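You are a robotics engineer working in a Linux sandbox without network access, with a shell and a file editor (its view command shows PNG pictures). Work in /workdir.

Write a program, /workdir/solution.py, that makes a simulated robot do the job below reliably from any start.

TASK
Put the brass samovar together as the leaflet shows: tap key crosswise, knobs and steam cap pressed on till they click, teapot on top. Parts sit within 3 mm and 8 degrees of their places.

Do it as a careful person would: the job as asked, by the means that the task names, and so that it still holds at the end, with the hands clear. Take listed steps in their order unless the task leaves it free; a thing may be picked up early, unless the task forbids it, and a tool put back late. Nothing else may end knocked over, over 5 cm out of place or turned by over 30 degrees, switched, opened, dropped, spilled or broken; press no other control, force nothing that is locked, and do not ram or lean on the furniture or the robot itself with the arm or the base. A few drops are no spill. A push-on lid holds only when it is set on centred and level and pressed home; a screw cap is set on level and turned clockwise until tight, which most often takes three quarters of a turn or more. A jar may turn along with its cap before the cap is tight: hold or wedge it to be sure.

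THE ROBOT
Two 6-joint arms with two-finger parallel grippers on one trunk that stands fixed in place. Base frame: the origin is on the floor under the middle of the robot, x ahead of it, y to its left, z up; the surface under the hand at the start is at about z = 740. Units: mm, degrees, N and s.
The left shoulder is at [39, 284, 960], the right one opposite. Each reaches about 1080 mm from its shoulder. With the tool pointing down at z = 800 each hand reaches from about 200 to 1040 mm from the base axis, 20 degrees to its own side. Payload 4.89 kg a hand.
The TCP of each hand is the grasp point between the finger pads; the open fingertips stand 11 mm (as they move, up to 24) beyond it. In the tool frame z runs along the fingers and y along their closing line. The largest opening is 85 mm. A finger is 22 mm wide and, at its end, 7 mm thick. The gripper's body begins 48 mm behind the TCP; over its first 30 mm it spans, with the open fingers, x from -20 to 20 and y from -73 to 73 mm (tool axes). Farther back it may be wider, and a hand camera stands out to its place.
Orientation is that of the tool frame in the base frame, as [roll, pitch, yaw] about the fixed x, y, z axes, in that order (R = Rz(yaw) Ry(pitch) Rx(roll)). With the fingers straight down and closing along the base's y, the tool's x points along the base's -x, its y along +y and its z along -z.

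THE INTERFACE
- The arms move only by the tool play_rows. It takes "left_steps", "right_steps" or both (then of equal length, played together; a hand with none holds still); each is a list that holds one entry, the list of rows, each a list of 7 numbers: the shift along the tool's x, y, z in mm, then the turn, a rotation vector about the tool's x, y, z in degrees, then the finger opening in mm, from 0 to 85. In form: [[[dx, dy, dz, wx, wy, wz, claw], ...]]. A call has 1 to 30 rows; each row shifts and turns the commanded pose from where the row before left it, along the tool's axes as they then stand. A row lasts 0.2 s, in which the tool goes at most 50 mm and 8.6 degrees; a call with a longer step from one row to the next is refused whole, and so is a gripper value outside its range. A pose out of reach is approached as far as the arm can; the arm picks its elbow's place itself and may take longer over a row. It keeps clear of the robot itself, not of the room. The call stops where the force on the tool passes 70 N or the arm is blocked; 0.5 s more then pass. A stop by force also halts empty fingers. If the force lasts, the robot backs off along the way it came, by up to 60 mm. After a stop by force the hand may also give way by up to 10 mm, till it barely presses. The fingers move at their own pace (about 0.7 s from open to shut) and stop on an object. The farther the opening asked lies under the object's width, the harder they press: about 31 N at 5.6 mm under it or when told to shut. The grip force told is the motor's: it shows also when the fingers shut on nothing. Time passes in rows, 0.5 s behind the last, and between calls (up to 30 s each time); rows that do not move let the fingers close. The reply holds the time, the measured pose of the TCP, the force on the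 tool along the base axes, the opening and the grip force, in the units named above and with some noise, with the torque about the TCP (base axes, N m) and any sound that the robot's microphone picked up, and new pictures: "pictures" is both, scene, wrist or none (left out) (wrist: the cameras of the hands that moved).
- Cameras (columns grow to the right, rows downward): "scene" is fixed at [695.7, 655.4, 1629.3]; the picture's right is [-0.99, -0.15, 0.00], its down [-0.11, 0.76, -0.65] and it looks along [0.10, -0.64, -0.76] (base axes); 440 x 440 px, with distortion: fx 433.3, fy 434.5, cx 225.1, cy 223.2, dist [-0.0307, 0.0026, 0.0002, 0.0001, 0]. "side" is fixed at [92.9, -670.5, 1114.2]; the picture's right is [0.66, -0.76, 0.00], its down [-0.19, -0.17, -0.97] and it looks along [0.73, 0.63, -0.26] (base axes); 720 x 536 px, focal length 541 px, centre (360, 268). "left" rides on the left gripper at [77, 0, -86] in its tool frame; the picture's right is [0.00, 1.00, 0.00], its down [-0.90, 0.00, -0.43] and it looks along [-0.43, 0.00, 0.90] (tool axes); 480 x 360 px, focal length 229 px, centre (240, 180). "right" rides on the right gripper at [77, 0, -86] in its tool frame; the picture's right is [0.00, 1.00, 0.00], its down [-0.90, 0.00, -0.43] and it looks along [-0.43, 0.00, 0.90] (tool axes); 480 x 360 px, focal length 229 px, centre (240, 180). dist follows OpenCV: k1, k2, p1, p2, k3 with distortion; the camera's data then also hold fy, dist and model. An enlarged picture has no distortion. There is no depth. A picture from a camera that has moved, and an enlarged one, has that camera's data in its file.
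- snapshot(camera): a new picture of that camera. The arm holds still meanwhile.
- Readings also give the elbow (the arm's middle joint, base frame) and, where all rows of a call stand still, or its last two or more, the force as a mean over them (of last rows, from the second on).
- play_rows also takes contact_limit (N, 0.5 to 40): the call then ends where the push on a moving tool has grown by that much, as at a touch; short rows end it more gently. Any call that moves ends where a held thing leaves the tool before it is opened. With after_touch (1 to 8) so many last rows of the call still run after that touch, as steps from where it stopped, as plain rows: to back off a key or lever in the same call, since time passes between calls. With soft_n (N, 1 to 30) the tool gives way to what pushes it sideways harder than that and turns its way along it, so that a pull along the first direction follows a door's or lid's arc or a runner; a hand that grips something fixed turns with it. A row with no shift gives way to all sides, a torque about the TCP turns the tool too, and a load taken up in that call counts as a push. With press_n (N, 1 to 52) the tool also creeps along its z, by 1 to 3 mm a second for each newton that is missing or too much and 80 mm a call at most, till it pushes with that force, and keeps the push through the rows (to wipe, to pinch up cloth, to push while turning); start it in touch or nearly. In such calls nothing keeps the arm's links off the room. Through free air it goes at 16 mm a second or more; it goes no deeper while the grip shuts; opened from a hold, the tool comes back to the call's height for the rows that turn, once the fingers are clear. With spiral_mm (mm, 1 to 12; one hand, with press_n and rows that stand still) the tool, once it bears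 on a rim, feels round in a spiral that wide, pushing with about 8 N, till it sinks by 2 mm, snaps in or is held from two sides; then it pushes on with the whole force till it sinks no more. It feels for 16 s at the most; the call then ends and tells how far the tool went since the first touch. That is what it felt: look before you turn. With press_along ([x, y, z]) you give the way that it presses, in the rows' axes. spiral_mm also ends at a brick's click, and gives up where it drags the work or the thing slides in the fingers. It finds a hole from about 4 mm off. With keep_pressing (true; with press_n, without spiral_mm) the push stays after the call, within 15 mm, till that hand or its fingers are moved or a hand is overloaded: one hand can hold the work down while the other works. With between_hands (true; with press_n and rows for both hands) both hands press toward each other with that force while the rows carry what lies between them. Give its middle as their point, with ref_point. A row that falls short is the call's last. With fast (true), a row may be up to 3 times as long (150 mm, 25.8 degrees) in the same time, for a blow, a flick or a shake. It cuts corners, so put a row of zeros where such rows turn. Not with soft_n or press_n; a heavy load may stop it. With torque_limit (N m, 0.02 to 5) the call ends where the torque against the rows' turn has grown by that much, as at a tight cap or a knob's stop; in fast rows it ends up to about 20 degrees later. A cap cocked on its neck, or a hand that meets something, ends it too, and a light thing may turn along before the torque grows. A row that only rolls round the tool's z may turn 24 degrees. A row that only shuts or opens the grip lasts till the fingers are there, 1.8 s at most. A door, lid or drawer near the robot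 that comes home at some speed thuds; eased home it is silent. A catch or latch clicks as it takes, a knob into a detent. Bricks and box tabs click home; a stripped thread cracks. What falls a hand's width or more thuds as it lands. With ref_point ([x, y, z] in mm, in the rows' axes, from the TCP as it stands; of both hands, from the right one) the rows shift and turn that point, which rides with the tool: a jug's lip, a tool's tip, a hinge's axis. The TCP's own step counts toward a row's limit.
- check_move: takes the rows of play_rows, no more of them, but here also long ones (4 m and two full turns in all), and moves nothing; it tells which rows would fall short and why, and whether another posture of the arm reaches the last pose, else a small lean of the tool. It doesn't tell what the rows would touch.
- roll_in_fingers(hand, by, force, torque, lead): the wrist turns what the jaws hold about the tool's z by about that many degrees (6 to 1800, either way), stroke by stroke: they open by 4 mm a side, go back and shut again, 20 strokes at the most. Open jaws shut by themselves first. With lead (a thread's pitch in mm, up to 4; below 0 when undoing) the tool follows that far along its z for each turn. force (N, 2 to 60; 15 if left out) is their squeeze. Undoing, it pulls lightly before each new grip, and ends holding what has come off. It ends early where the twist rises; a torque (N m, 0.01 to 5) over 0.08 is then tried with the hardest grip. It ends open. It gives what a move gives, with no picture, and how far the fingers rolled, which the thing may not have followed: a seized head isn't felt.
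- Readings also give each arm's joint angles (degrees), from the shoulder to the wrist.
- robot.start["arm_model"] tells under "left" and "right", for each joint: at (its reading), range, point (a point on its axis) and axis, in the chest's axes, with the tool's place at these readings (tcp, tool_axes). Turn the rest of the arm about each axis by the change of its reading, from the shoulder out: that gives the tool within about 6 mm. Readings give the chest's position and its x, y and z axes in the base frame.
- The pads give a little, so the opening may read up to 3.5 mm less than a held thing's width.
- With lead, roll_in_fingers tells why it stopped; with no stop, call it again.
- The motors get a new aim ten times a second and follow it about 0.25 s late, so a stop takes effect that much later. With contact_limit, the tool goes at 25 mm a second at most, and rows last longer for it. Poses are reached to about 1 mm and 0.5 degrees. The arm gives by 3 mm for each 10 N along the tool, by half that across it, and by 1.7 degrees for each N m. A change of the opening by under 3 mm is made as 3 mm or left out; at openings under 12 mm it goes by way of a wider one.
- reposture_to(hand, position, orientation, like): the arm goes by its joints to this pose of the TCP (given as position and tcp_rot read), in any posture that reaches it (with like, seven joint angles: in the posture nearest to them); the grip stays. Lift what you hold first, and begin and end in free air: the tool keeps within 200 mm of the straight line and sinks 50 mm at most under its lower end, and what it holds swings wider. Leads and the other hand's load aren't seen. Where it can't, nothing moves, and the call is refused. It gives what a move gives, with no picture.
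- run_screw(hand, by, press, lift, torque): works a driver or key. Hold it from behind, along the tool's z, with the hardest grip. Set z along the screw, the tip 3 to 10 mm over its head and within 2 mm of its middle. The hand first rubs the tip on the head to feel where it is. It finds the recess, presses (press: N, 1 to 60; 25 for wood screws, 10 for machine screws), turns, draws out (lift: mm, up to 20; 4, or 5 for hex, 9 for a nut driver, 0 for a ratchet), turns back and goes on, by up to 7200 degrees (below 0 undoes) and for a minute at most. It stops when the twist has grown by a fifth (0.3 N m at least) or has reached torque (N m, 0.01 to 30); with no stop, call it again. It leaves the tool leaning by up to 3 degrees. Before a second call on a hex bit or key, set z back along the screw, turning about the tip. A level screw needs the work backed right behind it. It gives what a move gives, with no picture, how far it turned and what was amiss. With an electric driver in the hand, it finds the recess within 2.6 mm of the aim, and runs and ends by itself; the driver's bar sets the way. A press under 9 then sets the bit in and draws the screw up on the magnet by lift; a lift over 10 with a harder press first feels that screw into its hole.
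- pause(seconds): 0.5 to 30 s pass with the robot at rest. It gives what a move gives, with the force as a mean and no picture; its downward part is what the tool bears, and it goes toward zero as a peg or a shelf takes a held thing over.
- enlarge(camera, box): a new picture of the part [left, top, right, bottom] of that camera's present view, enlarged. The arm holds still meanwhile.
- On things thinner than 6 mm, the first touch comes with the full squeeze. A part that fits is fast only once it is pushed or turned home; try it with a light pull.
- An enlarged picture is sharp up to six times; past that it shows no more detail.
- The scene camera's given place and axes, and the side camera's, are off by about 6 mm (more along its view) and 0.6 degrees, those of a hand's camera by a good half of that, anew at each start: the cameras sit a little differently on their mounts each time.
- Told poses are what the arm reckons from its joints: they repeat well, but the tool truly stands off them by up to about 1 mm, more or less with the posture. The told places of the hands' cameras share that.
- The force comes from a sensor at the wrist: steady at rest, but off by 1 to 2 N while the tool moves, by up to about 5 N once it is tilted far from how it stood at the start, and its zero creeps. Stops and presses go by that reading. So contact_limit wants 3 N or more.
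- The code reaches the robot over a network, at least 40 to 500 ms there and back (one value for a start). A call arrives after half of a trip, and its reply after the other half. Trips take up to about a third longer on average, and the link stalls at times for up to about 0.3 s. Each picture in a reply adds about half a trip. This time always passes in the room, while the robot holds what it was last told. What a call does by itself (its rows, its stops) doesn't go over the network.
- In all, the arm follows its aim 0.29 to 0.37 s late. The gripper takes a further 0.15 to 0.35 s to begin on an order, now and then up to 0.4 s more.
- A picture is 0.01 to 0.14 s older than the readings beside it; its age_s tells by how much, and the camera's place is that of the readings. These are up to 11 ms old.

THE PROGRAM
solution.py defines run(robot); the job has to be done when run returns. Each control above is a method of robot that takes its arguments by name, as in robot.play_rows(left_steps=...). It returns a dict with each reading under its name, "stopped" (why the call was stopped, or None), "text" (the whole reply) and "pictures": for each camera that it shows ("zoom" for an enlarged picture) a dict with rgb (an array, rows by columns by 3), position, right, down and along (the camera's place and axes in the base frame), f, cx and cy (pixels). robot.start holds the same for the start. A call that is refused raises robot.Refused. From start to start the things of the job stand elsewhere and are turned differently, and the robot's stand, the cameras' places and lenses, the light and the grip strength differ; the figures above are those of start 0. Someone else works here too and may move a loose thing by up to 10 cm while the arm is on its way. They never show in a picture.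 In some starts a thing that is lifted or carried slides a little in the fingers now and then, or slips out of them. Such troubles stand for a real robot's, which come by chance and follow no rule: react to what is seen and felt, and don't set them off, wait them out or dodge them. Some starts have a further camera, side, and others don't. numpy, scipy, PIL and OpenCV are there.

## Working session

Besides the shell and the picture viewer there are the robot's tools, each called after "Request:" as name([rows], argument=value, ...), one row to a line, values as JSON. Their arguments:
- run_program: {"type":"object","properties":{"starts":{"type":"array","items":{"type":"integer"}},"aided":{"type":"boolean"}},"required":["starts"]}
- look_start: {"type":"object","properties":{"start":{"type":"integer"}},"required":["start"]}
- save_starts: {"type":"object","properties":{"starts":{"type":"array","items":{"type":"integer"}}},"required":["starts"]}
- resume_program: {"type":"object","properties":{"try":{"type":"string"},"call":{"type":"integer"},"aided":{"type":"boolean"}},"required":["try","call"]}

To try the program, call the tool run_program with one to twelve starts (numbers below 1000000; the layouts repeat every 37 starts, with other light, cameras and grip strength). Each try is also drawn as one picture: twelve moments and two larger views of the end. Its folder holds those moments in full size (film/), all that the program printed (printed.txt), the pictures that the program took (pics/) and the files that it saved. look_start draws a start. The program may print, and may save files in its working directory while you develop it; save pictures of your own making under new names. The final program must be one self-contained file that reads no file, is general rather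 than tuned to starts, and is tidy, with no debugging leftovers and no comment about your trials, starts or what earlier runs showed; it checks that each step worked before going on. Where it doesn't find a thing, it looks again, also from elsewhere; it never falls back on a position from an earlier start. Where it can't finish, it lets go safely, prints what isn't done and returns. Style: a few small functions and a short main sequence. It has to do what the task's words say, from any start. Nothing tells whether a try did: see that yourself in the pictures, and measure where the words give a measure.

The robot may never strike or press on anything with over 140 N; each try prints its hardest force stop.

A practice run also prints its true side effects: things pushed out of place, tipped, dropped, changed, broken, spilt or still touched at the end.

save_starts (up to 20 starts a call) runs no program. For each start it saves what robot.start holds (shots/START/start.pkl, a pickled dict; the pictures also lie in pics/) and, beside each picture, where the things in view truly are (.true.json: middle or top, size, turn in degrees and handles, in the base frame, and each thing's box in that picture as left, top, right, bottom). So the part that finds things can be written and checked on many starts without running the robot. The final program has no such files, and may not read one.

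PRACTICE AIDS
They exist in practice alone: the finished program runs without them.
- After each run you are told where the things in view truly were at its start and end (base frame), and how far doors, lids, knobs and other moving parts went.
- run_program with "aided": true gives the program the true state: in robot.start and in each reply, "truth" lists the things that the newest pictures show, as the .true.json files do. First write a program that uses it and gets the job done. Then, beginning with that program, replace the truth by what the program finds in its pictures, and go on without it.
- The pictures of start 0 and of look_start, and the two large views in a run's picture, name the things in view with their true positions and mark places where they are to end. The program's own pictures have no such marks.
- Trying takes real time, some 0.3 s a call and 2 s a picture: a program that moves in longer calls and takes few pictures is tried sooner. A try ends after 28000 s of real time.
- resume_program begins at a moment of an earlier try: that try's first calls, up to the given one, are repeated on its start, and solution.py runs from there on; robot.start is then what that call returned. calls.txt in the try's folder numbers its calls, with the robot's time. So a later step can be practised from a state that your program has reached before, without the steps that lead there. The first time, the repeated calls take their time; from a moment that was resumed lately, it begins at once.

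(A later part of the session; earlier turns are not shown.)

```bash
cd /workdir/dev; cat p4_arm.py p5_plan.py
```

```text
# ---------------------------------------------------------------- arms

HOVER = 55
DOWN = np.diag([-1.0, 1, -1, 1])
SIGN = {"left": 1, "right": -1}


def aimed(azimuth, tilt, roll=0.0):
    """The tool pointing down, then tilted toward azimuth; with tilt > 0 its camera is underneath."""
    return turn(azimuth * Z) @ turn(-tilt * Y) @ turn(roll * Z) @ DOWN


def posture(side, poses):
    """For an array of tool poses: the joints, the degrees to spare, and balls that cover the arm."""
    mirror = np.diag([1.0, SIGN[side], 1, 1])
    poses = mirror @ poses @ mirror
    shoulder = np.array([60, 420, 960])
    wrist = poses[..., :3, 3] - 242 * poses[..., :3, 2] - shoulder
    span = np.maximum(norm(wrist[..., :2], axis=-1), 135)
    pan = np.arctan2(wrist[..., 1], wrist[..., 0]) + np.arcsin(134 / span)
    ahead, aside = ring(1, 0, pan), ring(1, 0, pan + np.pi / 2)
    pitch = np.arctan2(-np.sum(ahead * poses[..., :3, 2], -1), -poses[..., 2, 2])
    sideways = [np.sum(aside * poses[..., :3, k], -1) for k in range(3)]
    out, up = np.sqrt(span ** 2 - 134 ** 2) - 100 * np.cos(pitch), wrist[..., 2] + 100 * np.sin(pitch)
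    elbow = np.arccos(np.clip((out ** 2 + up ** 2 - 425 ** 2 - 392 ** 2) / (2 * 425 * 392), -1, 1))
    lift = np.arctan2(out, up) - np.arctan2(392 * np.sin(elbow), 425 + 392 * np.cos(elbow))
    joints = np.degrees(np.stack([-pan, lift, elbow, lift + elbow - pitch, np.arccos(-sideways[2].clip(-1, 1)),
                                  np.arctan2(-sideways[0], sideways[1])], -1))
    spare = np.minimum(joints - (-70, -60, 6, -40, 15, -173), (80, 105, 150, 260, 163, 173) - joints).min(-1)
    at_elbow = 425 * (ahead * np.sin(lift)[..., None] + Z * np.cos(lift)[..., None])
    at_wrist = ahead * out[..., None] + Z * up[..., None]
    balls = [at_elbow + share * (at_wrist - at_elbow) for share in np.linspace(0, 1, 6)]
    balls += [at_wrist - 65 * aside, at_wrist - 134 * aside, wrist]
    return joints, spare, (np.stack(balls, -2) + shoulder) * (1, SIGN[side], 1)


def between(start, end, shares, wind):
    """Poses on the straight way from start to end; wind adds a whole turn about the vertical."""
    delta = end @ inv(start)
    quaternion = Rotation.from_matrix(delta[:3, :3]).as_quat(canonical=True)
    twist = np.degrees(2 * np.arctan2(quaternion[2], quaternion[3])) + wind
    lean = turn_of(turn(-twist * Z) @ delta)
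    poses = np.array([turn(share * twist * Z) @ turn(share * lean) @ start for share in shares])
    poses[:, :3, 3] = start[:3, 3] + np.outer(shares, (end - start)[:3, 3])
    return poses


def paced(way, pace):
    """One pose for each row along a way of poses, with a gentle start and stop."""
    places, turns = np.array(way)[:, :3, 3], Rotation.from_matrix(np.array(way)[:, :3, :3])
    effort = np.maximum(norm(np.diff(places, axis=0), axis=1) / pace, np.degrees((turns[1:] * turns[:-1].inv()).magnitude()) / 7)
    effort = np.append(0, np.cumsum(effort + 1e-6))
    speeds = np.ones(int(effort[-1] + 1.8))
    speeds[[0, -1]] = 0.6
    ticks = np.minimum(np.cumsum(speeds) / speeds.sum(), 1) * effort[-1]
    rows = np.array([shift(*(np.interp(tick, effort, axis) for axis in places.T)) for tick in ticks])
    rows[:, :3, :3] = Slerp(effort, turns)(ticks).as_matrix()
    return rows


class Arm:
    """One arm: what it reads, where it is told to be, and its camera."""

    def __init__(self, robot, side):
        self.robot, self.side, self.snapped = robot, side, False
        self.read(robot.start)
        self.aim, self.opening = self.pose, 85.0
        told = np.eye(4)
        told[:3] = np.transpose([robot.start["pictures"][side][key] for key in ("right", "down", "along", "position")])
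        self.mount = inv(self.pose) @ told
        self.lens = {key: robot.start["pictures"][side][key] for key in ("f", "cx", "cy")}
        self.green = table_colour(robot.start["pictures"][side]["rgb"])
        self.home = shift(480, SIGN[side] * 450, 1120) @ DOWN

    @property
    def away(self):
        return norm(self.aim - self.home) > 5

    def read(self, reply):
        reading = {key[len(self.side) + 1:]: value for key, value in reply.items() if key.startswith(self.side)}
        self.pose = shift(*reading["position"])
        self.pose[:3, :3] = Rotation.from_euler("xyz", reading["tcp_rot"], degrees=True).as_matrix()
        self.force = np.array(reading.get("mean force", reading["ft_force"]))
        self.gap, self.text = reading["finger_gap"], reply["text"]
        self.snapped |= any(sound in reply["text"] for sound in ("snap", "click"))

    def play(self, poses, **options):
        """Go through the poses, one row each. Returns why the arm stopped early, or None."""
        for first in range(0, len(poses), 30):
            rows = []
            for pose in poses[first:first + 30]:
                step, self.aim = inv(self.aim) @ pose, pose
                rows.append([*step[:3, 3].tolist(), *turn_of(step).tolist(), float(self.opening)])
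            reply = self.robot.play_rows(**{self.side + "_steps": [rows]}, **options)
            self.read(reply)
            if stopped := reply["stopped"]:
                self.aim = self.pose
                if "left the tool" in stopped:
                    raise Trouble(f"the part slipped out of the {self.side} hand")
                return stopped
        return None

    def follow(self, path):
        """Go along a path through free air and come to rest at its end."""
        stopped = self.play([*path, path[-1], path[-1]])
        error = inv(self.aim) @ self.pose
        if norm(error[:3, 3]) > 2 or norm(turn_of(error)) > 1.2:
            self.aim = self.pose
        if stopped:
            raise Trouble(f"the {self.side} arm {stopped}")

    def straight(self, pose):
        self.follow(paced([self.aim, pose], 25))

    def lower(self, pose, pace):
        """Go down to the pose at this pace, and slowly at the end. Returns whether a touch ended it."""
        pose = pose @ inv(self.pose) @ self.aim
        near = shift(z=min(12, self.aim[2, 3] - pose[2, 3])) @ pose
        return self.play([*paced([self.aim, near], pace), *paced([near, pose], 0.9), pose, pose], contact_limit=4) is not None

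    def feel_down(self, rest, floor):
        """Push lightly down to the floor height, giving way sideways. rest is the force read in free air."""
        self.play([self.aim] * 3)
        for _ in range(30):
            push = self.force - rest
            if push[2] > 9 or self.pose[2, 3] < floor:
                break
            self.play([shift(*0.12 * push[:2], -1.5) @ self.aim] * 4)
        self.ease(rest)

    def press(self, rest, floor):
        """Push straight down, harder and harder, until something snaps, pushes sideways or gives way to the floor height."""
        start = self.pose
        for _ in range(25):
            push = self.force - rest
            if self.snapped or push[2] > 50 or norm(push[:2]) > 5 or self.pose[2, 3] < floor:
                break
            self.play([shift(*0.6 * (start - self.pose)[:2, 3], -2.2) @ self.aim] * 3)
        self.ease(rest)

    def ease(self, rest):
        """Take back most of a push."""
        if (self.force - rest)[2] > 3:
            self.play([shift(z=-0.8 * (self.aim - self.pose)[2, 3]) @ self.aim] * 3)

    def grip(self, opening):
        self.opening = opening
        self.play([self.aim] * 3)

    def let_go(self, opening):
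        self.grip(opening)
        self.straight(shift(z=HOVER) @ self.aim)

    def snapshot(self):
        return View(self.robot.snapshot(camera=self.side)["pictures"][self.side], self.pose, self.mount, self.gap)

    def zoom(self, points, margin):
        """An enlarged picture that shows the points with a margin (mm) round them."""
        local = apply(inv(self.pose @ self.mount), points)
        centre = np.array([self.lens["cx"], self.lens["cy"]])
        pixels = centre + self.lens["f"] * local[:, :2] / np.maximum(local[:, 2:], 30)
        need = np.ptp(pixels, axis=0) / 2 + self.lens["f"] * margin / max(local[:, 2].mean(), 30)
        half = centre * np.clip((need / centre).max(), 1 / 6, 1)
        middle = np.clip((pixels.min(0) + pixels.max(0)) / 2, half, 2 * centre - half)
        box = np.rint([*middle - half, *middle + half]).astype(int).tolist()
        return View(self.robot.enlarge(camera=self.side, box=box)["pictures"]["zoom"], self.pose, self.mount, self.gap)

    def calibrate(self):
        """Find how the camera truly sits on the hand, from a picture of the finger pads."""
        self.grip(50)
        faces = pad_faces(self.gap)
        view = self.zoom(apply(self.pose, skin(faces, 99)), 6)
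        view.hand = [], self.pose
        pose, support = fit(view, faces, self.pose, np.array([3, 3, 3, 0.35, 0.35, 0.35]), view.camera)
        if support < 0.55:
            raise Trouble(f"the {self.side} camera does not show the finger pads clearly")
        self.mount = inv(pose) @ view.camera


# ---------------------------------------------------------------- the room, grasps and paths

REGRASP = 4
LOW, HIGH = -3000, 100


class Room:
    """What is known of the table: the parts, how far its top goes and where the leaflet leans."""

    def __init__(self):
        self.parts = samovar()
        self.leaflet = np.array([[1500.0, 0, TABLE]])
        self.spots, self.inland = np.zeros((0, 3)), None

    def known(self, but=None):
        return [part for part in self.parts if part.pose is not None and part is not but]

    def missing(self):
        return [part for part in self.parts if part.pose is None]

    def sort_knobs(self):
        """The knobs are alike: let the one that lies farther left be the left one."""
        left, right = (part for part in self.known() + self.missing() if "knob" in part.name)
        if right.pose is not None and left.pose[1, 3] < right.pose[1, 3]:
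            left.pose, right.pose = right.pose, left.pose

    def move_samovar(self, base, seen):
        """Take note of where one of the assembled parts was seen; the others go along with it."""
        slide = shift(*(seen - base.pose)[:2, 3])
        for part in self.known(base):
            if part.mounted or part is self.parts[0]:
                part.pose = slide @ part.pose
        base.pose = shift(z=base.pose[2, 3] - seen[2, 3]) @ seen

    def cloud(self, but=None, fine=False):
        return np.vstack([self.leaflet, *(apply(part.pose, part.skin if fine else part.coarse) for part in self.known(but))])

    def chart(self, survey):
        """Map the table from the survey's masks. What covers its far side is taken as a leaning board."""
        grid = np.stack(np.meshgrid(np.arange(480, 1300, 5), np.arange(-800, 801, 5), TABLE), -1)[:, :, 0]
        bare, covered, under = np.zeros((3, *grid.shape[:2]), bool)
        for masks in survey:
            pixels, explained = masks.view.project(grid), masks.explained(self.known())
            for chart, mask in (bare, ~masks.filled), (covered, masks.filled & ~explained), (under, explained):
                chart |= masks.view.contains(pixels) & (sample(np.float32(mask & ~masks.hand), pixels / 2) > 0.9)
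        board = covered & ~bare & (grid[..., 0] > 880) & (bare.sum(1, keepdims=True) > 40)
        board = cv2.morphologyEx(board.astype(np.uint8), cv2.MORPH_OPEN, square(9))
        for contour in cv2.findContours(board, cv2.RETR_EXTERNAL, cv2.CHAIN_APPROX_SIMPLE)[0]:
            cv2.fillConvexPoly(board, cv2.convexHull(contour), 1)
        heights = 11.0 * np.cumsum(board, 1)
        self.leaflet = np.vstack([self.leaflet, (grid + heights[..., None] * Z)[(board > 0) & (heights < 290)]])
        top = cv2.morphologyEx(np.uint8(bare | under), cv2.MORPH_CLOSE, square(5))
        self.inland = 5 * cv2.distanceTransform(top, cv2.DIST_L2, 3)
        self.spots = grid[::4, ::4][self.inland[::4, ::4] > 70]

    def danger(self, points):
        """How easily a part that fell at these points would go over the table's edge, from 0 to 1."""
        return np.exp(-sample(self.inland, (points[None, :, :2] - (480, -800)) / 5)[0] / 90)

    def free_spots(self, part, avoid):
        """Places where the part can be put down, well away from the part to avoid: its own, and some in easy reach."""
        radius = norm(part.box.half if part.lies else part.box.half[:2])
        room = cKDTree(self.cloud(part)[:, :2]).query(self.spots[:, :2])[0] - radius
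        for other in {self.parts[0], avoid} - {None}:
            room = np.minimum(room, norm((self.spots - other.middle(other.pose))[:, :2], axis=1) - 140 - radius)
        appeal = 2 * np.minimum(room, 80) - 200 * self.danger(self.spots) - 1e4 * (room < 12)
        wishes = [part.middle(part.pose)[:2], *((x, y) for x in (700, 790) for y in (-280, -100, 100, 280))]
        picks = [np.argmax(appeal - norm(self.spots[:, :2] - wish, axis=1)) for wish in wishes]
        return np.array([self.spots[k] for k in dict.fromkeys(picks) if room[k] > 12]).reshape(-1, 3)


class Shape:
    """Boxes that ride on the tool."""

    def __init__(self, boxes):
        corners = skin(boxes, 999)
        self.corners = corners[ConvexHull(corners).vertices]
        self.frames = np.float32(inv([box.frame for box in boxes])[:, :3])
        self.halves = np.float32([box.half for box in boxes])[..., None]

    def distance(self, tool, cloud, enough):
        """The least distance from the cloud to the boxes, up to enough."""
        local = inv(tool)[:3, :3] @ cloud.T + inv(tool)[:3, 3:]
        low, high = self.corners.min(0)[:, None] - enough, self.corners.max(0)[:, None] + enough
        near = np.float32(local[:, np.all((local > low) & (local < high), axis=0)])
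        over = np.maximum(np.abs(self.frames[..., :3] @ near + self.frames[..., 3:]) - self.halves, 0)
        return np.sqrt(np.sum(over ** 2, 1).min(initial=enough ** 2))

    def clearance(self, tool, cloud, enough):
        """The least distance from the cloud, up to enough, on the way down to the tool's pose."""
        height, least = 0, enough
        while height < HOVER + 4 and least > 1:
            distance = self.distance(shift(z=height) @ tool, cloud, enough + 12)
            least = min(least, distance)
            height += distance - least + 4
        return least

    def headroom(self, tools, balls):
        """For an array of tool poses: how far the boxes and the arm's balls stay above the table."""
        boxes = (tools[..., 2, :3] @ self.corners.T).min(-1) + tools[..., 2, 3]
        return np.minimum(boxes, (balls[..., 2] - 65 + np.maximum(460 - balls[..., 0], 0) * 3).min(-1)) - TABLE


def loaded(part, held, gap):
    """The hand's shape with a part in it, slab by slab."""
    slabs = np.array_split(part.skin[np.argsort(part.skin[:, 2])], 8)
    return Shape(gripper(gap) + [Block(slab.min(0), slab.max(0), held) for slab in slabs])


BENDS = [np.zeros(3), *(ring(size, 0, angle) for size in (70, 140, 230) for angle in np.radians([180, 120, 240, 60, 300, 0]))]


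def routes(side, start, target, shape, cloud, rise):
    """Paths from start to target that the arm can follow without touching anything.

    They arch upward by rise; with a large negative one they keep as low as they can."""
    def room(tool):
        balls = posture(side, tool)[2]
        return min(shape.distance(tool, cloud, 30), cdist(balls, cloud[::5]).min() - 65, shape.headroom(tool, balls))

    def wanted(tool, margin, taper):
        """The room to keep: the margin, or less near a tight end."""
        return min(margin, *(spare + taper * norm((tool - end)[:2] * (100, 100, 100, 1)) for end, spare in ends))

    def free_height(tool, margin, taper):
        while (lack := wanted(tool, margin, taper) - room(tool)) > 0 and tool[2, 3] < TABLE + 500:
            tool = shift(z=lack + 4) @ tool
        return tool[2, 3]

    ends, shares = [(tool, room(tool) - 2) for tool in (start, target)], np.linspace(0, 1, 25)
    for (margin, taper, arch), wind in itertools.product([(20, 9, rise), (10, 0.25, min(rise, 0))], (0, 360, -360)):
        for bend in BENDS:
            way = between(start, target, shares, wind)
            way[:, :3, 3] += np.outer(4 * shares * (1 - shares), bend + arch * Z)
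            way[:, 2, 3] = np.maximum(way[:, 2, 3], TABLE)
            if np.abs(np.diff(posture(side, way)[0][:, 5])).max() > 180:
                continue
            heights = [free_height(tool, margin, taper) for tool in way]
            way[:, 2, 3] = (heights - 1.5 * np.maximum(cdist(way[:, :2, 3], way[:, :2, 3]) - 20, 0)).max(1)
            path = np.vstack([paced(leg, 35 if rise > 0 else 22) for leg in ([start, way[0]], way, [way[-1], target])])
            joints, spare, _ = posture(side, np.array([start, *path]))
            if spare[1:].min() > min(spare[0] - 1, 0) and np.abs(np.diff(joints, axis=0)).max() < 30 \
                    and all(room(tool) > wanted(tool, margin / 2, 0.1) for tool in path):
                yield path


class Grasps:
    """The tool's poses, in the part's frame, in which it can hold the part.

    The first index tells the way of holding; the second runs over the part's equal turns."""
    TOUCHES = (12, 0), (8, 0), (5, 0), (3.5, 0), (6, 5), (6, -5), (3.5, 3.5), (3.5, -3.5), (3.5, 7), (3.5, -7), (2.8, 8), (2.8, -8)

    def __init__(self, part):
        self.part = part
        self.shapes = [Shape(gripper(hold.width + 4)[:8] + gripper(opening_for(hold.width))) for hold in part.holds]
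        ways, costs, self.holds = [], [], []
        for index, (low, high, width, turns, leans, frame) in enumerate(part.holds):
            heights, tip = {(low + high) / 2, max(high - 2.5, low)}, finger_tip(width)
            aims = [shift(z=z) @ aimed(yaw, lean) for z in heights for lean in leans for yaw in turns]
            tools = np.array([aim @ shift(x, 0, depth - tip) for aim in aims for depth, x in self.TOUCHES])
            line = inv(tools) @ np.linspace((0, 0, low, 1), (0, 0, high, 1), 12).T
            inside = np.minimum(11 - np.abs(line[:, 0]), tip - line[:, 2])
            ways.append(frame @ tools)
            costs.append(10 / inside.max(1) + 1 / (inside > 1).mean(1) - 1 + 2 * index)
            self.holds += [index] * len(tools)
        self.costs = np.concatenate(costs)
        self.tools = np.array([turn(360 / part.mates * k * Z) for k in range(part.mates)]) @ np.vstack(ways)[:, None]

    @cache
    def fits(self, way):
        return self.shapes[self.holds[way]].distance(self.tools[way, 0], self.part.skin, 2) > 1.6


def opening_for(width):
    return min(max(width + 14, 24), 85)


class Access:
    """The cost, for each hand, of each grasp of a part at one pose. Collisions are checked on demand."""

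    def __init__(self, grasps, pose, cloud, margin=9, toll=0):
        self.grasps, self.pose, self.cloud, self.margin, self.checked = grasps, pose, cloud, margin, set()
        upward = pose[2, :3] @ grasps.tools[..., :3, :3]
        ways, mates = np.nonzero((np.abs(upward[..., 1]) < 0.4) & (upward[..., 2] < 0.1))
        tools = pose @ grasps.tools[ways, mates]
        self.costs = np.full((2, *upward.shape[:2]), np.inf, np.float32)
        for costs, side in zip(self.costs, SIGN):
            _, spare, balls = posture(side, tools)
            spare = np.minimum(spare, posture(side, shift(z=HOVER + 5) @ tools)[1])
            height = np.choose(np.take(grasps.holds, ways), [shape.headroom(tools, balls) for shape in grasps.shapes])
            strain = 20 / (np.maximum(spare, 0) + 3) + 3 / np.maximum(height, 1)
            strain += 15 * np.abs(tools[:, 2, 1]) + 4 * (1 + tools[:, 2, 2]) + toll
            costs[ways, mates] = np.where((spare > 2) & (height > 1.5), strain, np.inf)

    @cached_property
    def near(self):
        return self.cloud[norm(self.cloud - self.grasps.part.middle(self.pose), axis=1) < 330]

    def shun(self, tool, extra, hands=slice(None)):
        """Make the grasps dearer that turn the tool much like this one."""
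        alike = np.einsum("ij,wmij->wm", (inv(self.pose) @ tool)[:3, :3], self.grasps.tools[..., :3, :3]) > 2.9
        self.costs[hands][..., alike] += extra

    def tool(self, hand, way):
        """The tool's pose for the cheapest turn of this grasp, or None if its check has made it dearer."""
        mate = self.costs[hand, way].argmin()
        tool, extra = self.pose @ self.grasps.tools[way, mate], np.zeros(2)
        if (way, mate) not in self.checked:
            self.checked.add((way, mate))
            shape = self.grasps.shapes[self.grasps.holds[way]]
            own = apply(self.pose, self.grasps.part.skin)
            room = shape.clearance(tool, self.near, self.margin) * (shape.clearance(tool, own, 3) > 1.5)
            extra[:] = [0.6 * (self.margin - room) if room > 2.4 and cdist(posture(side, tool)[2], self.cloud[::25]).min() > 75
                        else np.inf for side in SIGN]
            self.costs[:, way, mate] += extra
        return tool if extra[hand] < 0.2 else None


Move = namedtuple("Move", "cost hand way pick put end")


def shared_grasp(start, end):
    """The cheapest move with one grasp that suits both poses."""
    while np.isfinite((costs := start.grasps.costs + start.costs.min(-1) + end.costs.min(-1)).min()):
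        hand, way = np.unravel_index(costs.argmin(), costs.shape)
        if not start.grasps.fits(way):
            start.grasps.costs[way] = np.inf
        elif (put := end.tool(hand, way)) is not None and (pick := start.tool(hand, way)) is not None:
            return Move(costs.min(), hand, way, pick, put, end)
    return Move(np.inf, *[None] * 5)


def cheapest_chain(stops, ends, legs):
    """The cheapest series of stops from the first to one of the ends, as far as is known, and its cost."""
    costs = np.array([stop.costs.min(-1) + (stop.grasps.costs + REGRASP) / 2 for stop in stops]).reshape(len(stops), -1)
    done = np.array([stop in ends for stop in stops])
    to_go, chains = np.where(done, 0, np.inf), [[stop] for stop in stops]
    for _ in range(legs):
        arrive = costs + to_go[:, None]
        total = costs + arrive.min(0)
        following = arrive.argmin(0)[total.argmin(1)]
        chains = [[stop] + ([] if end else chains[k]) for stop, end, k in zip(stops, done, following)]
        to_go = np.where(done, 0, total.min(1))
    return chains[0], to_go[0]


def first_move(stops, ends, legs, cloud):
    """The first move of the cheapest chain that can be carried out, or None."""
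    part, holds, up = stops[0].grasps.part, stops[0].grasps.holds, shift(z=HOVER)
    while np.isfinite((found := cheapest_chain(stops, ends, legs))[1]):
        moves = [shared_grasp(*pair) for pair in itertools.pairwise(found[0])]
        if sum(move.cost + REGRASP for move in moves) < found[1] + 0.5:
            _, hand, way, pick, put, end = moves[0]
            shape = loaded(part, inv(put) @ end.pose, part.holds[holds[way]].width)
            if next(routes(list(SIGN)[hand], up @ pick, up @ put, shape, cloud, LOW), None) is not None:
                return moves[0]
            end.shun(put, np.inf, hand)
    return None


def plan(room, part, seat, avoid=None):
    """The part's next move toward the seat; without a seat, to anywhere clear of the samovar and the part to avoid.

    Returns the hand, the grasp, its width, and the part's pose after the move."""
    grasps, cloud, own = Grasps(part), room.cloud(part, fine=True), apply(part.pose, part.skin)
    above = cloud[cloud[:, 2] > own[:, 2].max() - 8]
    if part.on_table(part.pose) and cKDTree(own[:, :2]).query(above[:, :2])[0].min(initial=9) < 3:
        raise NoWay(f"the {part.name} lies under something")
    start = Access(grasps, part.pose, cloud)
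    for tool in part.misses:
        start.shun(tool, 4)
    ends = [] if seat is None else [Access(grasps, seat, cloud, 3.5)]
    move = ends and first_move([start, *ends], ends, 1, room.cloud(part))
    if not move or move.cost > 12:
        def rests(attitudes, count):
            return [Access(grasps, shift(*spot[:2]) @ pose, cloud, toll=toll) for spot, toll in zip(spots[:count], tolls)
                    for attitude in attitudes for pose in part.resting(*attitude, 30)]
        spots = room.free_spots(part, avoid)
        tolls = 3 * room.danger(spots) + norm((spots - part.middle(part.pose))[:, :2], axis=1) / 150
        usual = rests([(0, 0), *part.lies], len(spots))
        others = rests(part.falls, 3) if part.pose[2, 2] < 0.9 and not part.lies else []
        move = first_move([start, *ends, *usual, *others], ends or usual, 3, room.cloud(part))
    if not move:
        raise NoWay(f"no hand can bring the {part.name} to its place")
    grasp = inv(move.end.pose) @ move.put
    part.pose = move.pick @ inv(grasp)
    return list(SIGN)[move.hand], grasp, part.holds[grasps.holds[move.way]].width, move.end.pose


def plan_push(room, part):
    """A hand, and its poses before and after a stroke of the shut fingertips that pushes the part into the open."""
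    cloud, own, shape = room.cloud(part), apply(part.pose, part.coarse), Shape(gripper(0))
    middle, strides = part.middle(part.pose), np.linspace(0, 1, 12)
    everything, low = cKDTree(cloud[:, :2]), cKDTree(cloud[cloud[:, 2] < own[:, 2].max() + 3, :2])
    berth = min(low.query(middle[:2])[0], part.box.half.max() + 8) - 3
    headings = np.arange(0, 360, 15)
    ends = middle + ring(90, 0, np.radians(headings))
    appeal = np.minimum(everything.query(ends[:, :2])[0], 100) - 250 * room.danger(ends)
    stances = list(itertools.product((0, -30, 30, -50, -65), (0, 180, 90, 270, 45, 135, 225, 315)))
    for heading in headings[np.argsort(-appeal)[:16]]:
        along = ring(1, 0, np.radians(heading))
        if low.query((middle + np.outer(90 * strides, along))[:, :2])[0].min() < berth:
            continue
        behind = ((middle - own) @ along).max() + 22
        for (tilt, azimuth), side in itertools.product(stances, sorted(SIGN, key=lambda side: -SIGN[side] * middle[1])):
            tool = shift(*(middle - behind * along)[:2]) @ aimed(heading + azimuth, tilt) @ shift(z=-finger_tip(0))
            tool = shift(z=TABLE + 3 - apply(tool, shape.corners)[:, 2].min()) @ tool
            way = np.array([shift(*102 * stride * along) @ tool for stride in strides])
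            _, spare, balls = posture(side, np.array([*way, *shift(z=HOVER) @ way]))
            if tool[2, 3] < TABLE + 28 and spare.min() > 6 and shape.headroom(way, balls[:12]).min() > 2 \
                    and shape.clearance(tool, np.vstack([cloud, own]), 5) > 4 and shape.clearance(way[-1], cloud, 5) > 4 \
                    and all(shape.distance(pose, cloud, 5) > 4 for pose in way) and cdist(np.vstack(balls), cloud[::5]).min() > 70:
                return side, tool, way[-1]
    raise Trouble(f"no hand can get at the {part.name}")


def hemmed_in(room, part, urn):
    """Whether the part will be hard to get at once the urn is in its place."""
    if norm((part.middle(part.pose) - urn.place[:3, 3])[:2]) > 260:
        return False
    crowded = Access(Grasps(part), part.pose, np.vstack([room.cloud(part, fine=True), apply(urn.place, urn.skin)]))
    free = Access(crowded.grasps, part.pose, room.cloud(part, fine=True))
    return shared_grasp(crowded, crowded).cost > shared_grasp(free, free).cost + 2.5


def fingertip_pose(room, part):
    """A hand, and its pose relative to the part's top, that sets the lowest edge of the shut fingertips on that top."""
    top, shape, cloud = shift(*part.top), Shape(gripper(0)), room.cloud(part, fine=True)
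    sides = sorted(SIGN, key=lambda side: -SIGN[side] * part.top[1])
    for tilt, azimuth, side in itertools.product((20, 30, 12), sorted(range(-100, 101, 20), key=abs), sides):
        touch = aimed(azimuth, tilt) @ shift(-11, 0, -finger_tip(0))
        spare = posture(side, np.array([top @ touch, shift(z=HOVER) @ top @ touch]))[1]
        if spare.min() > 10 and shape.clearance(top @ touch, cloud, 6) > 4:
            return side, touch
    raise Trouble(f"no fingertip can get at the {part.name}")
```

```bash
cd /workdir/dev; cat p6_job.py; cat dbg.py; cat inject.py
```

```text
# ---------------------------------------------------------------- the job

UP = shift(z=HOVER)

# Where the left hand looks from (x, y, z, azimuth, tilt); the right hand mirrors it.
SURVEY = [(650, 340, 1110, 0, 15), (650, 90, 1110, 0, 15)]
LOOKOUTS = [(860, 240, 1060, 0, 15), (800, 330, 1060, -55, 10), (760, 60, 1060, 55, 10), (650, 240, 1000, 0, 0)]

# How far a pose may be off, along and about x, y and z.
IN_SEAT = np.array([1, 1, 0.5, 0, 0, 1])
IN_HAND = np.array([1, 0.5, 1, 1, 2, 0.7])


class Fitter:
    """Both arms and what they know of the room."""

    def __init__(self, robot):
        self.room = Room()
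        self.arms = {side: Arm(robot, side) for side in SIGN}

    def go(self, arm, target, load=None):
        """Move the arm through free air, by way of its home if need be. A load is carried low over bare table."""
        shape = load or Shape(gripper(arm.gap) + gripper(arm.opening))

        def risk(path):
            return (shape.headroom(path, posture(arm.side, path)[2]) + 30) @ (self.room.danger(path[:, :3, 3]) + 0.1)

        def best(start, end):
            found = routes(arm.side, start, end, shape, self.room.cloud(), LOW if load else HIGH)
            return min(itertools.islice(found, 13), key=risk, default=None) if load else next(found, None)

        for stops in [arm.aim, target], [arm.aim, arm.home, target]:
            paths = [best(*pair) for pair in itertools.pairwise(stops)]
            if all(path is not None for path in paths):
                return arm.follow(np.vstack(paths))
        raise Trouble(f"the {arm.side} arm finds no free path")

    def travel(self, arm, target):
        """Send the other arm home, then move this one."""
        for other in self.arms.values():
            if other is not arm and other.away:
                self.go(other, other.home)
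        self.go(arm, target)

    def scan(self, arm):
        """Take a picture and look closely at whatever in it could be a missing part."""
        room, masks, tried = self.room, Masks(arm.snapshot(), arm.green), []
        while room.missing() and len(tried) < 14 and (blob := masks.blob(room.known(), tried)):
            tried.append(blob)
            close = Masks(arm.zoom([blob[0]], 2 * blob[1] + 20), arm.green)
            if found := identify(close, blob[0], room.missing(), room.known(), fallen=len(room.spots) > 0):
                part, pose = found
                with suppress(Trouble):
                    part.pose = pose if part.mates > 1 else self.examine(arm, part, pose, strict=True)
        return masks

    def scans(self):
        """Scan from place after place, beginning with the arm that is at work."""
        arms = sorted(self.arms.values(), key=lambda arm: not arm.away)
        for stations, arm in itertools.product((SURVEY, LOOKOUTS), arms):
            for x, y, z, azimuth, tilt in stations:
                arm.opening = 85
                self.travel(arm, shift(x, SIGN[arm.side] * y, z) @ aimed(SIGN[arm.side] * azimuth, tilt))
                yield self.scan(arm)

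    def search(self, *parts):
        """Look until these parts are found."""
        scans = self.scans()
        while lost := [part.name for part in parts if part.pose is None]:
            if next(scans, None) is None:
                raise Trouble(f"the {lost[0]} is nowhere to be seen")

    def prepare(self):
        """Calibrate both cameras, find the parts and map the table."""
        for arm in self.arms.values():
            self.go(arm, arm.home)
            arm.calibrate()
        survey = []
        for masks in self.scans():
            survey.append(masks)
            if len(survey) >= 2 * len(SURVEY) and not self.room.missing():
                break
        self.room.chart(survey)
        self.room.sort_knobs()

    def measure(self, arm, part, pose, spread, frame=None, others=()):
        """The part's pose in an enlarged picture of where it is expected."""
        view = arm.zoom(apply(pose, part.coarse), 8)
        return locate(view, part, pose, spread, frame, [*bodies(self.room.known(part)), *others])

    def examine(self, arm, part, pose, strict=False):
        """Measure a part that rests by itself. If strict, its turn has to be beyond doubt."""
        if part.mates > 1:
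            return self.measure(arm, part, pose, *part.leeway(pose))
        view = arm.zoom(np.vstack([apply(pose @ turn(yaw * Z), part.coarse) for yaw in (0, 90, 180, 270)]), 8)
        others = bodies(self.room.known(part))
        pose = locate(view, part, pose, *part.leeway(pose), others)
        turned = true_turn(view, part, pose, others)
        if turned is None and strict:
            raise Trouble(f"the turn of the {part.name} does not show")
        return pose if turned is None else locate(view, part, turned, *part.leeway(turned), others)

    def pick(self, arm, part, grasp, width):
        """Go to the part, look at it again and shut the fingers on it. Returns its pose in the hand."""
        arm.opening = opening_for(width)
        self.travel(arm, UP @ part.pose @ grasp)
        planned, part.pose = part.pose, None
        part.pose = self.examine(arm, part, planned)
        tool = part.pose @ grasp
        if (np.abs(tool - planned @ grasp)[:3] > (0.1, 0.1, 0.1, 12)).any() \
                or Shape(gripper(arm.gap)).clearance(tool, self.room.cloud(part, fine=True), 3) < 2:
            raise Trouble(f"the {part.name} has moved")
        arm.straight(UP @ tool)
        touched = arm.lower(tool, 5)
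        held, part.pose = inv(arm.pose) @ part.pose, None
        if not touched:
            arm.grip(0)
        if touched or abs(arm.gap - width) > 3.5:
            part.misses.append(tool)
            arm.let_go(opening_for(width))
            raise Trouble(f"the fingers missed the {part.name}")
        return held

    def find_seat(self, arm, part, carried):
        """Measure the base that the carried part is bound for. Returns the part's place on it."""
        try:
            seen = self.measure(arm, part.base, part.base.pose, IN_SEAT, others=[(part.solids, carried)])
        except OutOfSight:
            return part.place
        except Trouble:
            if part.base.base is None:
                part.base.pose = None
            raise
        self.room.move_samovar(part.base, seen)
        return seen @ part.seat

    def put(self, arm, part, held, goal):
        """Carry the held part to the goal on the table, or without a goal to its seat, and set it down."""
        entry, clicks = (part.entry, part.clicks) if goal is None else (0, False)
        above = shift(z=entry + 18)
        self.go(arm, above @ (part.place if goal is None else goal) @ inv(held), loaded(part, held, arm.gap))
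        for _ in range(4):
            spread = IN_HAND + np.append(np.zeros(3), 2 * held[:3, 2] ** 2)
            carried = self.measure(arm, part, arm.pose @ held, spread, arm.pose @ shift(z=finger_tip(arm.gap) - 8))
            target = self.find_seat(arm, part, carried) if goal is None else goal
            held = inv(arm.pose) @ carried
            tool = target @ inv(held)
            arm.straight(shift(z=entry + 7) @ tool)
            rest, level, arm.snapped = arm.force, tool[2, 3] + 1.3 * clicks, False
            touched = arm.lower(shift(z=-8) @ tool, 1.6)
            if arm.pose[2, 3] > level + 1.5:
                arm.feel_down(rest, level + 0.5)
            if touched and arm.pose[2, 3] < level + 2.5 and arm.gap > 2:
                break
            arm.straight(above @ tool)
        else:
            raise Trouble(f"the {part.name} does not go down into its place")
        if clicks:
            arm.press(rest, level - 4)
        arm.let_go(opening_for(arm.gap))
        part.pose, part.mounted = target, clicks and arm.snapped

    def put_back(self, arm, part, held, origin):
        """After a failed move: if the part is still in the hand, set it down where it was taken from."""
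        width = arm.gap
        arm.grip(0)
        with suppress(Trouble):
            if arm.gap > 2:
                self.go(arm, origin, loaded(part, held, arm.gap))
        with suppress(Trouble):
            if arm.gap > 2:
                arm.lower(shift(z=TABLE - arm.aim[2, 3]) @ arm.aim, 3)
        arm.let_go(opening_for(width))

    def press_home(self, part):
        """Press on the middle of the part's top with the edge of the shut fingertips until it clicks."""
        side, touch = fingertip_pose(self.room, part)
        arm = self.arms[side]
        arm.opening, arm.snapped = 0, False
        self.travel(arm, UP @ shift(*part.top) @ touch)
        for offset in 0, -0.7, 0.7:
            part.pose = self.measure(arm, part, part.pose, IN_SEAT)
            tool = shift(*part.top + offset * X) @ touch
            arm.straight(shift(z=7) @ tool)
            rest = arm.force
            arm.lower(shift(z=-4) @ tool, 1.6)
            arm.press(rest, arm.pose[2, 3] - 3)
            arm.straight(UP @ tool)
            if arm.snapped:
                part.mounted = True
                return
        raise Trouble(f"the {part.name} does not click")

    def check(self, arm, part):
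        """Look whether the part that has just been let go sits in its place, and see to its click."""
        seen = self.examine(arm, part, part.pose)
        error = inv(part.pose) @ seen
        if norm(error[:3, 3]) > 2.5 + part.clicks or norm(turn_of(error)) > 5:
            part.pose = seen
            raise Trouble(f"the {part.name} does not sit right")
        part.pose = shift(z=part.place[2, 3] + 1.3 * part.clicks - seen[2, 3]) @ seen @ turn(swing(Z, seen[2, :3]))
        if part.clicks:
            self.press_home(part)
        else:
            part.mounted = True

    def move(self, part, seat, avoid=None):
        """Plan and make one move of the part: into the seat or on the way to it, or without a seat aside."""
        side, grasp, width, goal = plan(self.room, part, seat, avoid)
        arm = self.arms[side]
        held = self.pick(arm, part, grasp, width)
        origin = shift(z=20 if part.on_table(arm.pose @ held) else HOVER) @ arm.aim
        try:
            arm.straight(origin)
            self.put(arm, part, held, None if goal is seat else goal)
        except Trouble:
            self.put_back(arm, part, held, origin)
            raise
        if goal is seat and not part.mounted:
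            self.check(arm, part)

    def set_aside(self, part, urn):
        """Move the part to a free spot if the urn, once in its place, would be in the way of taking it."""
        for _ in range(3):
            with suppress(Trouble):
                self.search(part, urn.base)
                if hemmed_in(self.room, part, urn):
                    self.move(part, None)
                return

    def mount(self, part):
        """Move the part, looking and planning anew after any trouble, until it sits in its place."""
        why = "it keeps ending up elsewhere"
        for _ in range(10):
            self.search(part, part.base)
            toppled = part.name == "urn" and part.pose[2, 2] < 0.9
            try:
                self.move(part, None if toppled else part.place)
            except Trouble as trouble:
                why = trouble
            if part.mounted:
                return
        raise Trouble(f"gave up on the {part.name}: {why}")

    def withdraw(self):
        for arm in self.arms.values():
            with suppress(Trouble):
                self.go(arm, arm.home)


def run(robot):
    fitter = Fitter(robot)
    _, _, grate, urn, *later = fitter.room.parts
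    try:
        fitter.prepare()
        fitter.mount(grate)
        for part in later:
            fitter.set_aside(part, urn)
        for part in urn, *later:
            fitter.mount(part)
    except (Trouble, robot.Refused) as trouble:
        undone = ", ".join(part.name for part in (grate, urn, *later) if not part.mounted)
        print(f"Stopped, because {trouble}. Not in place: {undone}.")
    fitter.withdraw()


# ======== development only
import pickle, traceback, time as _time
np.set_printoptions(precision=1, suppress=True, linewidth=200)
LOG = []; STATE = dict(t=0, n=0)
def say(*a): print('%5.0f #%d' % (STATE['t'], STATE['n']), *a, file=open('dbg.txt', 'a'))
def overlay(view, solids, pose, others, label):
    im = view.rgb.copy()
    try:
        P = Probes(view, solids, pose, others); o, w = P.match(np.zeros(len(P.pixels)), 1.5)
        for p, k in zip(P.pixels, w): cv2.circle(im, tuple(np.rint(p * 8).astype(int)), 6, (0, 255, 255) if k > .3 else (255, 0, 255), -1, cv2.LINE_AA, 3)
    except Exception: pass
    cv2.putText(im, label, (4, 18), 0, .6, (255, 255, 0), 2)
    cv2.imwrite('f%03d.jpg' % STATE['n'], im[..., ::-1])
def pack(view): return dict(rgb=view.rgb, f=view.f, c=view.centre, tool=view.tool, camera=view.camera, gap=view.gap)
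_fit = fit
def fit(view, solids, pose, spread, frame=None, others=()):
    r = _fit(view, solids, pose, spread, frame, others); STATE.setdefault('fits', []).append((view, solids, others, r)); return r
_locate = locate
def locate(view, part, pose, spread, frame, others):
    STATE['fits'] = []; found = None
    try:
        found = _locate(view, part, pose, spread, frame, others); return found
    finally:
        F = shift(*pose[:3, 3]) if frame is None or spread[1] != .5 else frame
        kind = 'seat ' if spread is IN_SEAT else 'table' if spread[0] == 2.5 else 'hand ' if spread[1] == .5 else 'put  '
        if STATE['fits']:
            got = STATE['fits'][0][3][0] if found is None else found
            d = inv(F) @ got @ inv(pose) @ F
            say('  look', kind, part.name, 'sup', ' '.join('%.2f' % f[3][1] for f in STATE['fits']), 'd', d[:3, 3], turn_of(d), 'at', got[:3, 3], 'FAILED' * (found is None))
            overlay(view, part.solids, got, others, '%d %s %s' % (STATE['n'], kind, part.name))
            LOG.append(dict(kind=kind, n=STATE['n'], name=part.name, view=pack(view), pose=pose, spread=spread, frame=frame, got=got, others=[(NAME[id(s)], p) for s, p in others]))
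        else: say('  look', kind, part.name, 'out of sight')
_true_turn = true_turn
def true_turn(view, part, pose, others):
    r = _true_turn(view, part, pose, others); a = None if r is None else round(turn_of(inv(pose) @ r)[2])
    if a != 0: say('  TURN', part.name, a)
    return r
NAME = {}
_samovar = samovar
def samovar():
    r = _samovar(); NAME.update({id(p.solids): p.name for p in r}); return r
_View = View.__init__
def _init(self, picture, tool, mount, gap): _View(self, picture, tool, mount, gap); self.gap = gap
View.__init__ = _init
_identify = identify
def identify(masks, point, missing, known, fallen):
    STATE['fits'] = []; r = _identify(masks, point, missing, known, fallen)
    say('  blob', point[:2], r and (r[0].name, str(r[0].middle(r[1])), 'tilt %.0f yaw %.0f' % (angle_between(r[1][:3, 2], Z), np.degrees(np.arctan2(r[1][1, 0], r[1][0, 0])))), ' '.join('%.2f' % f[3][1] for f in STATE['fits']))
    overlay(masks.view, r[0].solids if r else [Block((0,0,0),(1,1,1))], r[1] if r else np.eye(4), bodies(known), '%d %s' % (STATE['n'], r and r[0].name))
    LOG.append(dict(kind='blob', n=STATE['n'], view=pack(masks.view), point=point, missing=[p.name for p in missing], others=[(p.name, p.pose) for p in known], got=r and (r[0].name, r[1])))
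    return r
def _desc(side, T):
    z = T[:3, 2]; q, sp, _ = posture(side, T)
    return 'az%.0f tilt%.0f q6 %.0f sp%.0f' % (np.degrees(np.arctan2(z[1], z[0])), angle_between(z, -Z), q[5], sp)
_plan = plan
def plan(room, part, seat, avoid=None):
    t = _time.time(); r = _plan(room, part, seat, avoid)
    say('PLAN', part.name, r[0], 'w', r[2], 'SEAT' if r[3] is seat else ('rest', r[3][:3, 3], round(r[3][2, 2])), _desc(r[0], part.pose @ r[1]), '->', _desc(r[0], r[3] @ r[1]), '%.1fs' % (_time.time() - t))
    return r
_play = Arm.play
def play(self, poses, **o):
    try: r = _play(self, poses, **o)
    except Trouble: say('    SLIP at', self.pose[:3, 3], self.text.split('stopped')[-1][:30], [l for l in self.text.split('\n') if 'heard' in l]); raise
    odd = [l for l in self.text.split('\n') if not l.startswith(('left', 'right', 'chest', 't:', 'stopped'))]
    short = r and ('touch' if 'as was asked' in r else 'STOP ' + r)
    if r or o or odd or STATE.get('pressing'): say('    ' + (STATE.get('pressing') or ('lower' if o else 'move')), 'z %.1f' % self.pose[2, 3], 'to go', (poses[-1] - self.pose)[:3, 3], 'F', self.force, 'gap', self.gap, short or '', odd or '')
    return r
Arm.play = play
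def _wrap(name):
    inner = getattr(Arm, name)
    def outer(*a, **k):
        STATE['pressing'] = name
        try: return inner(*a, **k)
        finally: STATE['pressing'] = False
    setattr(Arm, name, outer)
_wrap('press'); _wrap('feel_down')
def _loud(name):
    inner = getattr(Fitter, name)
    def outer(*a, **k):
        if name != 'move': say('DO', name)
        try: return inner(*a, **k)
        except Trouble as e: say('TROUBLE in', name, ':', e); raise
    setattr(Fitter, name, outer)
for _n in 'move', 'put_back', 'press_home': _loud(_n)
_blob = Masks.blob
_scan = Fitter.scan
def scan(self, arm):
    known = [(p.name, p.pose) for p in self.room.known()]; say('SCAN', arm.side, arm.pose[:3, 3], 'missing', len(self.room.missing())); n = STATE['n']; STATE['gap'] = arm.gap
    m = _scan(self, arm); LOG.append(dict(kind='scan', n=n, view=pack(m.view), green=arm.green, others=known)); return m
Fitter.scan = scan
_chart = Room.chart
def chart(self, survey):
    _chart(self, survey); LOG.append(dict(kind='chart', n=STATE['n'], leaflet=self.leaflet, spots=self.spots, inland=self.inland, others=[(p.name, p.pose) for p in self.known()]))
Room.chart = chart
class Spy:
    def __init__(self, robot): self.robot = robot; self.start = robot.start; self.Refused = robot.Refused
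    def __getattr__(self, name):
        def call(**k):
            r = getattr(self.robot, name)(**k); STATE['n'] += 1; STATE['t'] = r.get('t', STATE['t']); return r
        return call
_run = run
def run(robot):
    try: _run(Spy(robot))
    except Exception: say(traceback.format_exc()); print(traceback.format_exc()[-300:])
    say('END'); pickle.dump(LOG, open('log.pkl', 'wb'))

# ======== development only: let go of each part once in mid-carry
DROPS = dict(rng=None, done=set(), part=None, names=DROP_NAMES)
_put = Fitter.put
def put(self, arm, part, held, goal):
    if DROPS['rng'] is None: DROPS['rng'] = np.random.default_rng(int(abs(part.place[1, 3]) * 1000 + arm.green[0] * 1e5))
    DROPS['part'] = part if part.name in DROPS['names'] and part.name not in DROPS['done'] and (goal is None or DROPS['rng'].random() < .3) else None
    DROPS['held'] = held
    return _put(self, arm, part, held, goal)
Fitter.put = put
_follow = Arm.follow
def follow(self, path):
    part, DROPS['part'] = DROPS['part'], None
    if part is None: return _follow(self, path)
    DROPS['done'].add(part.name)
    k = int(DROPS['rng'].integers(min(5, len(path) - 2), max(len(path) - 3, 6))); first = max(0, k - 24)
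    if first: self.play(path[:first])
    rows = []
    for i, pose in enumerate(path[first:k + 4], first):
        step, self.aim = inv(self.aim) @ pose, pose
        rows.append([*step[:3, 3].tolist(), *turn_of(step).tolist(), float(0 if i < k - 2 else min(85, self.gap + 14))])
    self.read(self.robot.play_rows(**{self.side + "_steps": [rows]})); self.aim = self.pose
    m = part.middle(path[min(k, len(path) - 1)] @ DROPS['held'])
    say('    DROP', part.name, 'row', k, 'of', len(path), 'at', m, 'rel', (m - part.place[:3, 3])[:2], [l for l in self.text.split('\n') if 'heard' in l])
    self.robot.pause(seconds=1)
    raise Trouble('dropped')
Arm.follow = follow
_mount = Fitter.mount
def mount(self, part):
    try: _mount(self, part)
    except Trouble as e:
        say('GAVEUP', part.name, e); print('GAVEUP', part.name, str(e)[-40:])
        if part.name in ('urn', 'lid', 'crown', 'teapot'): raise
        if part.pose is None: part.pose = shift(2000, 0, 0)
Fitter.mount = mount
```

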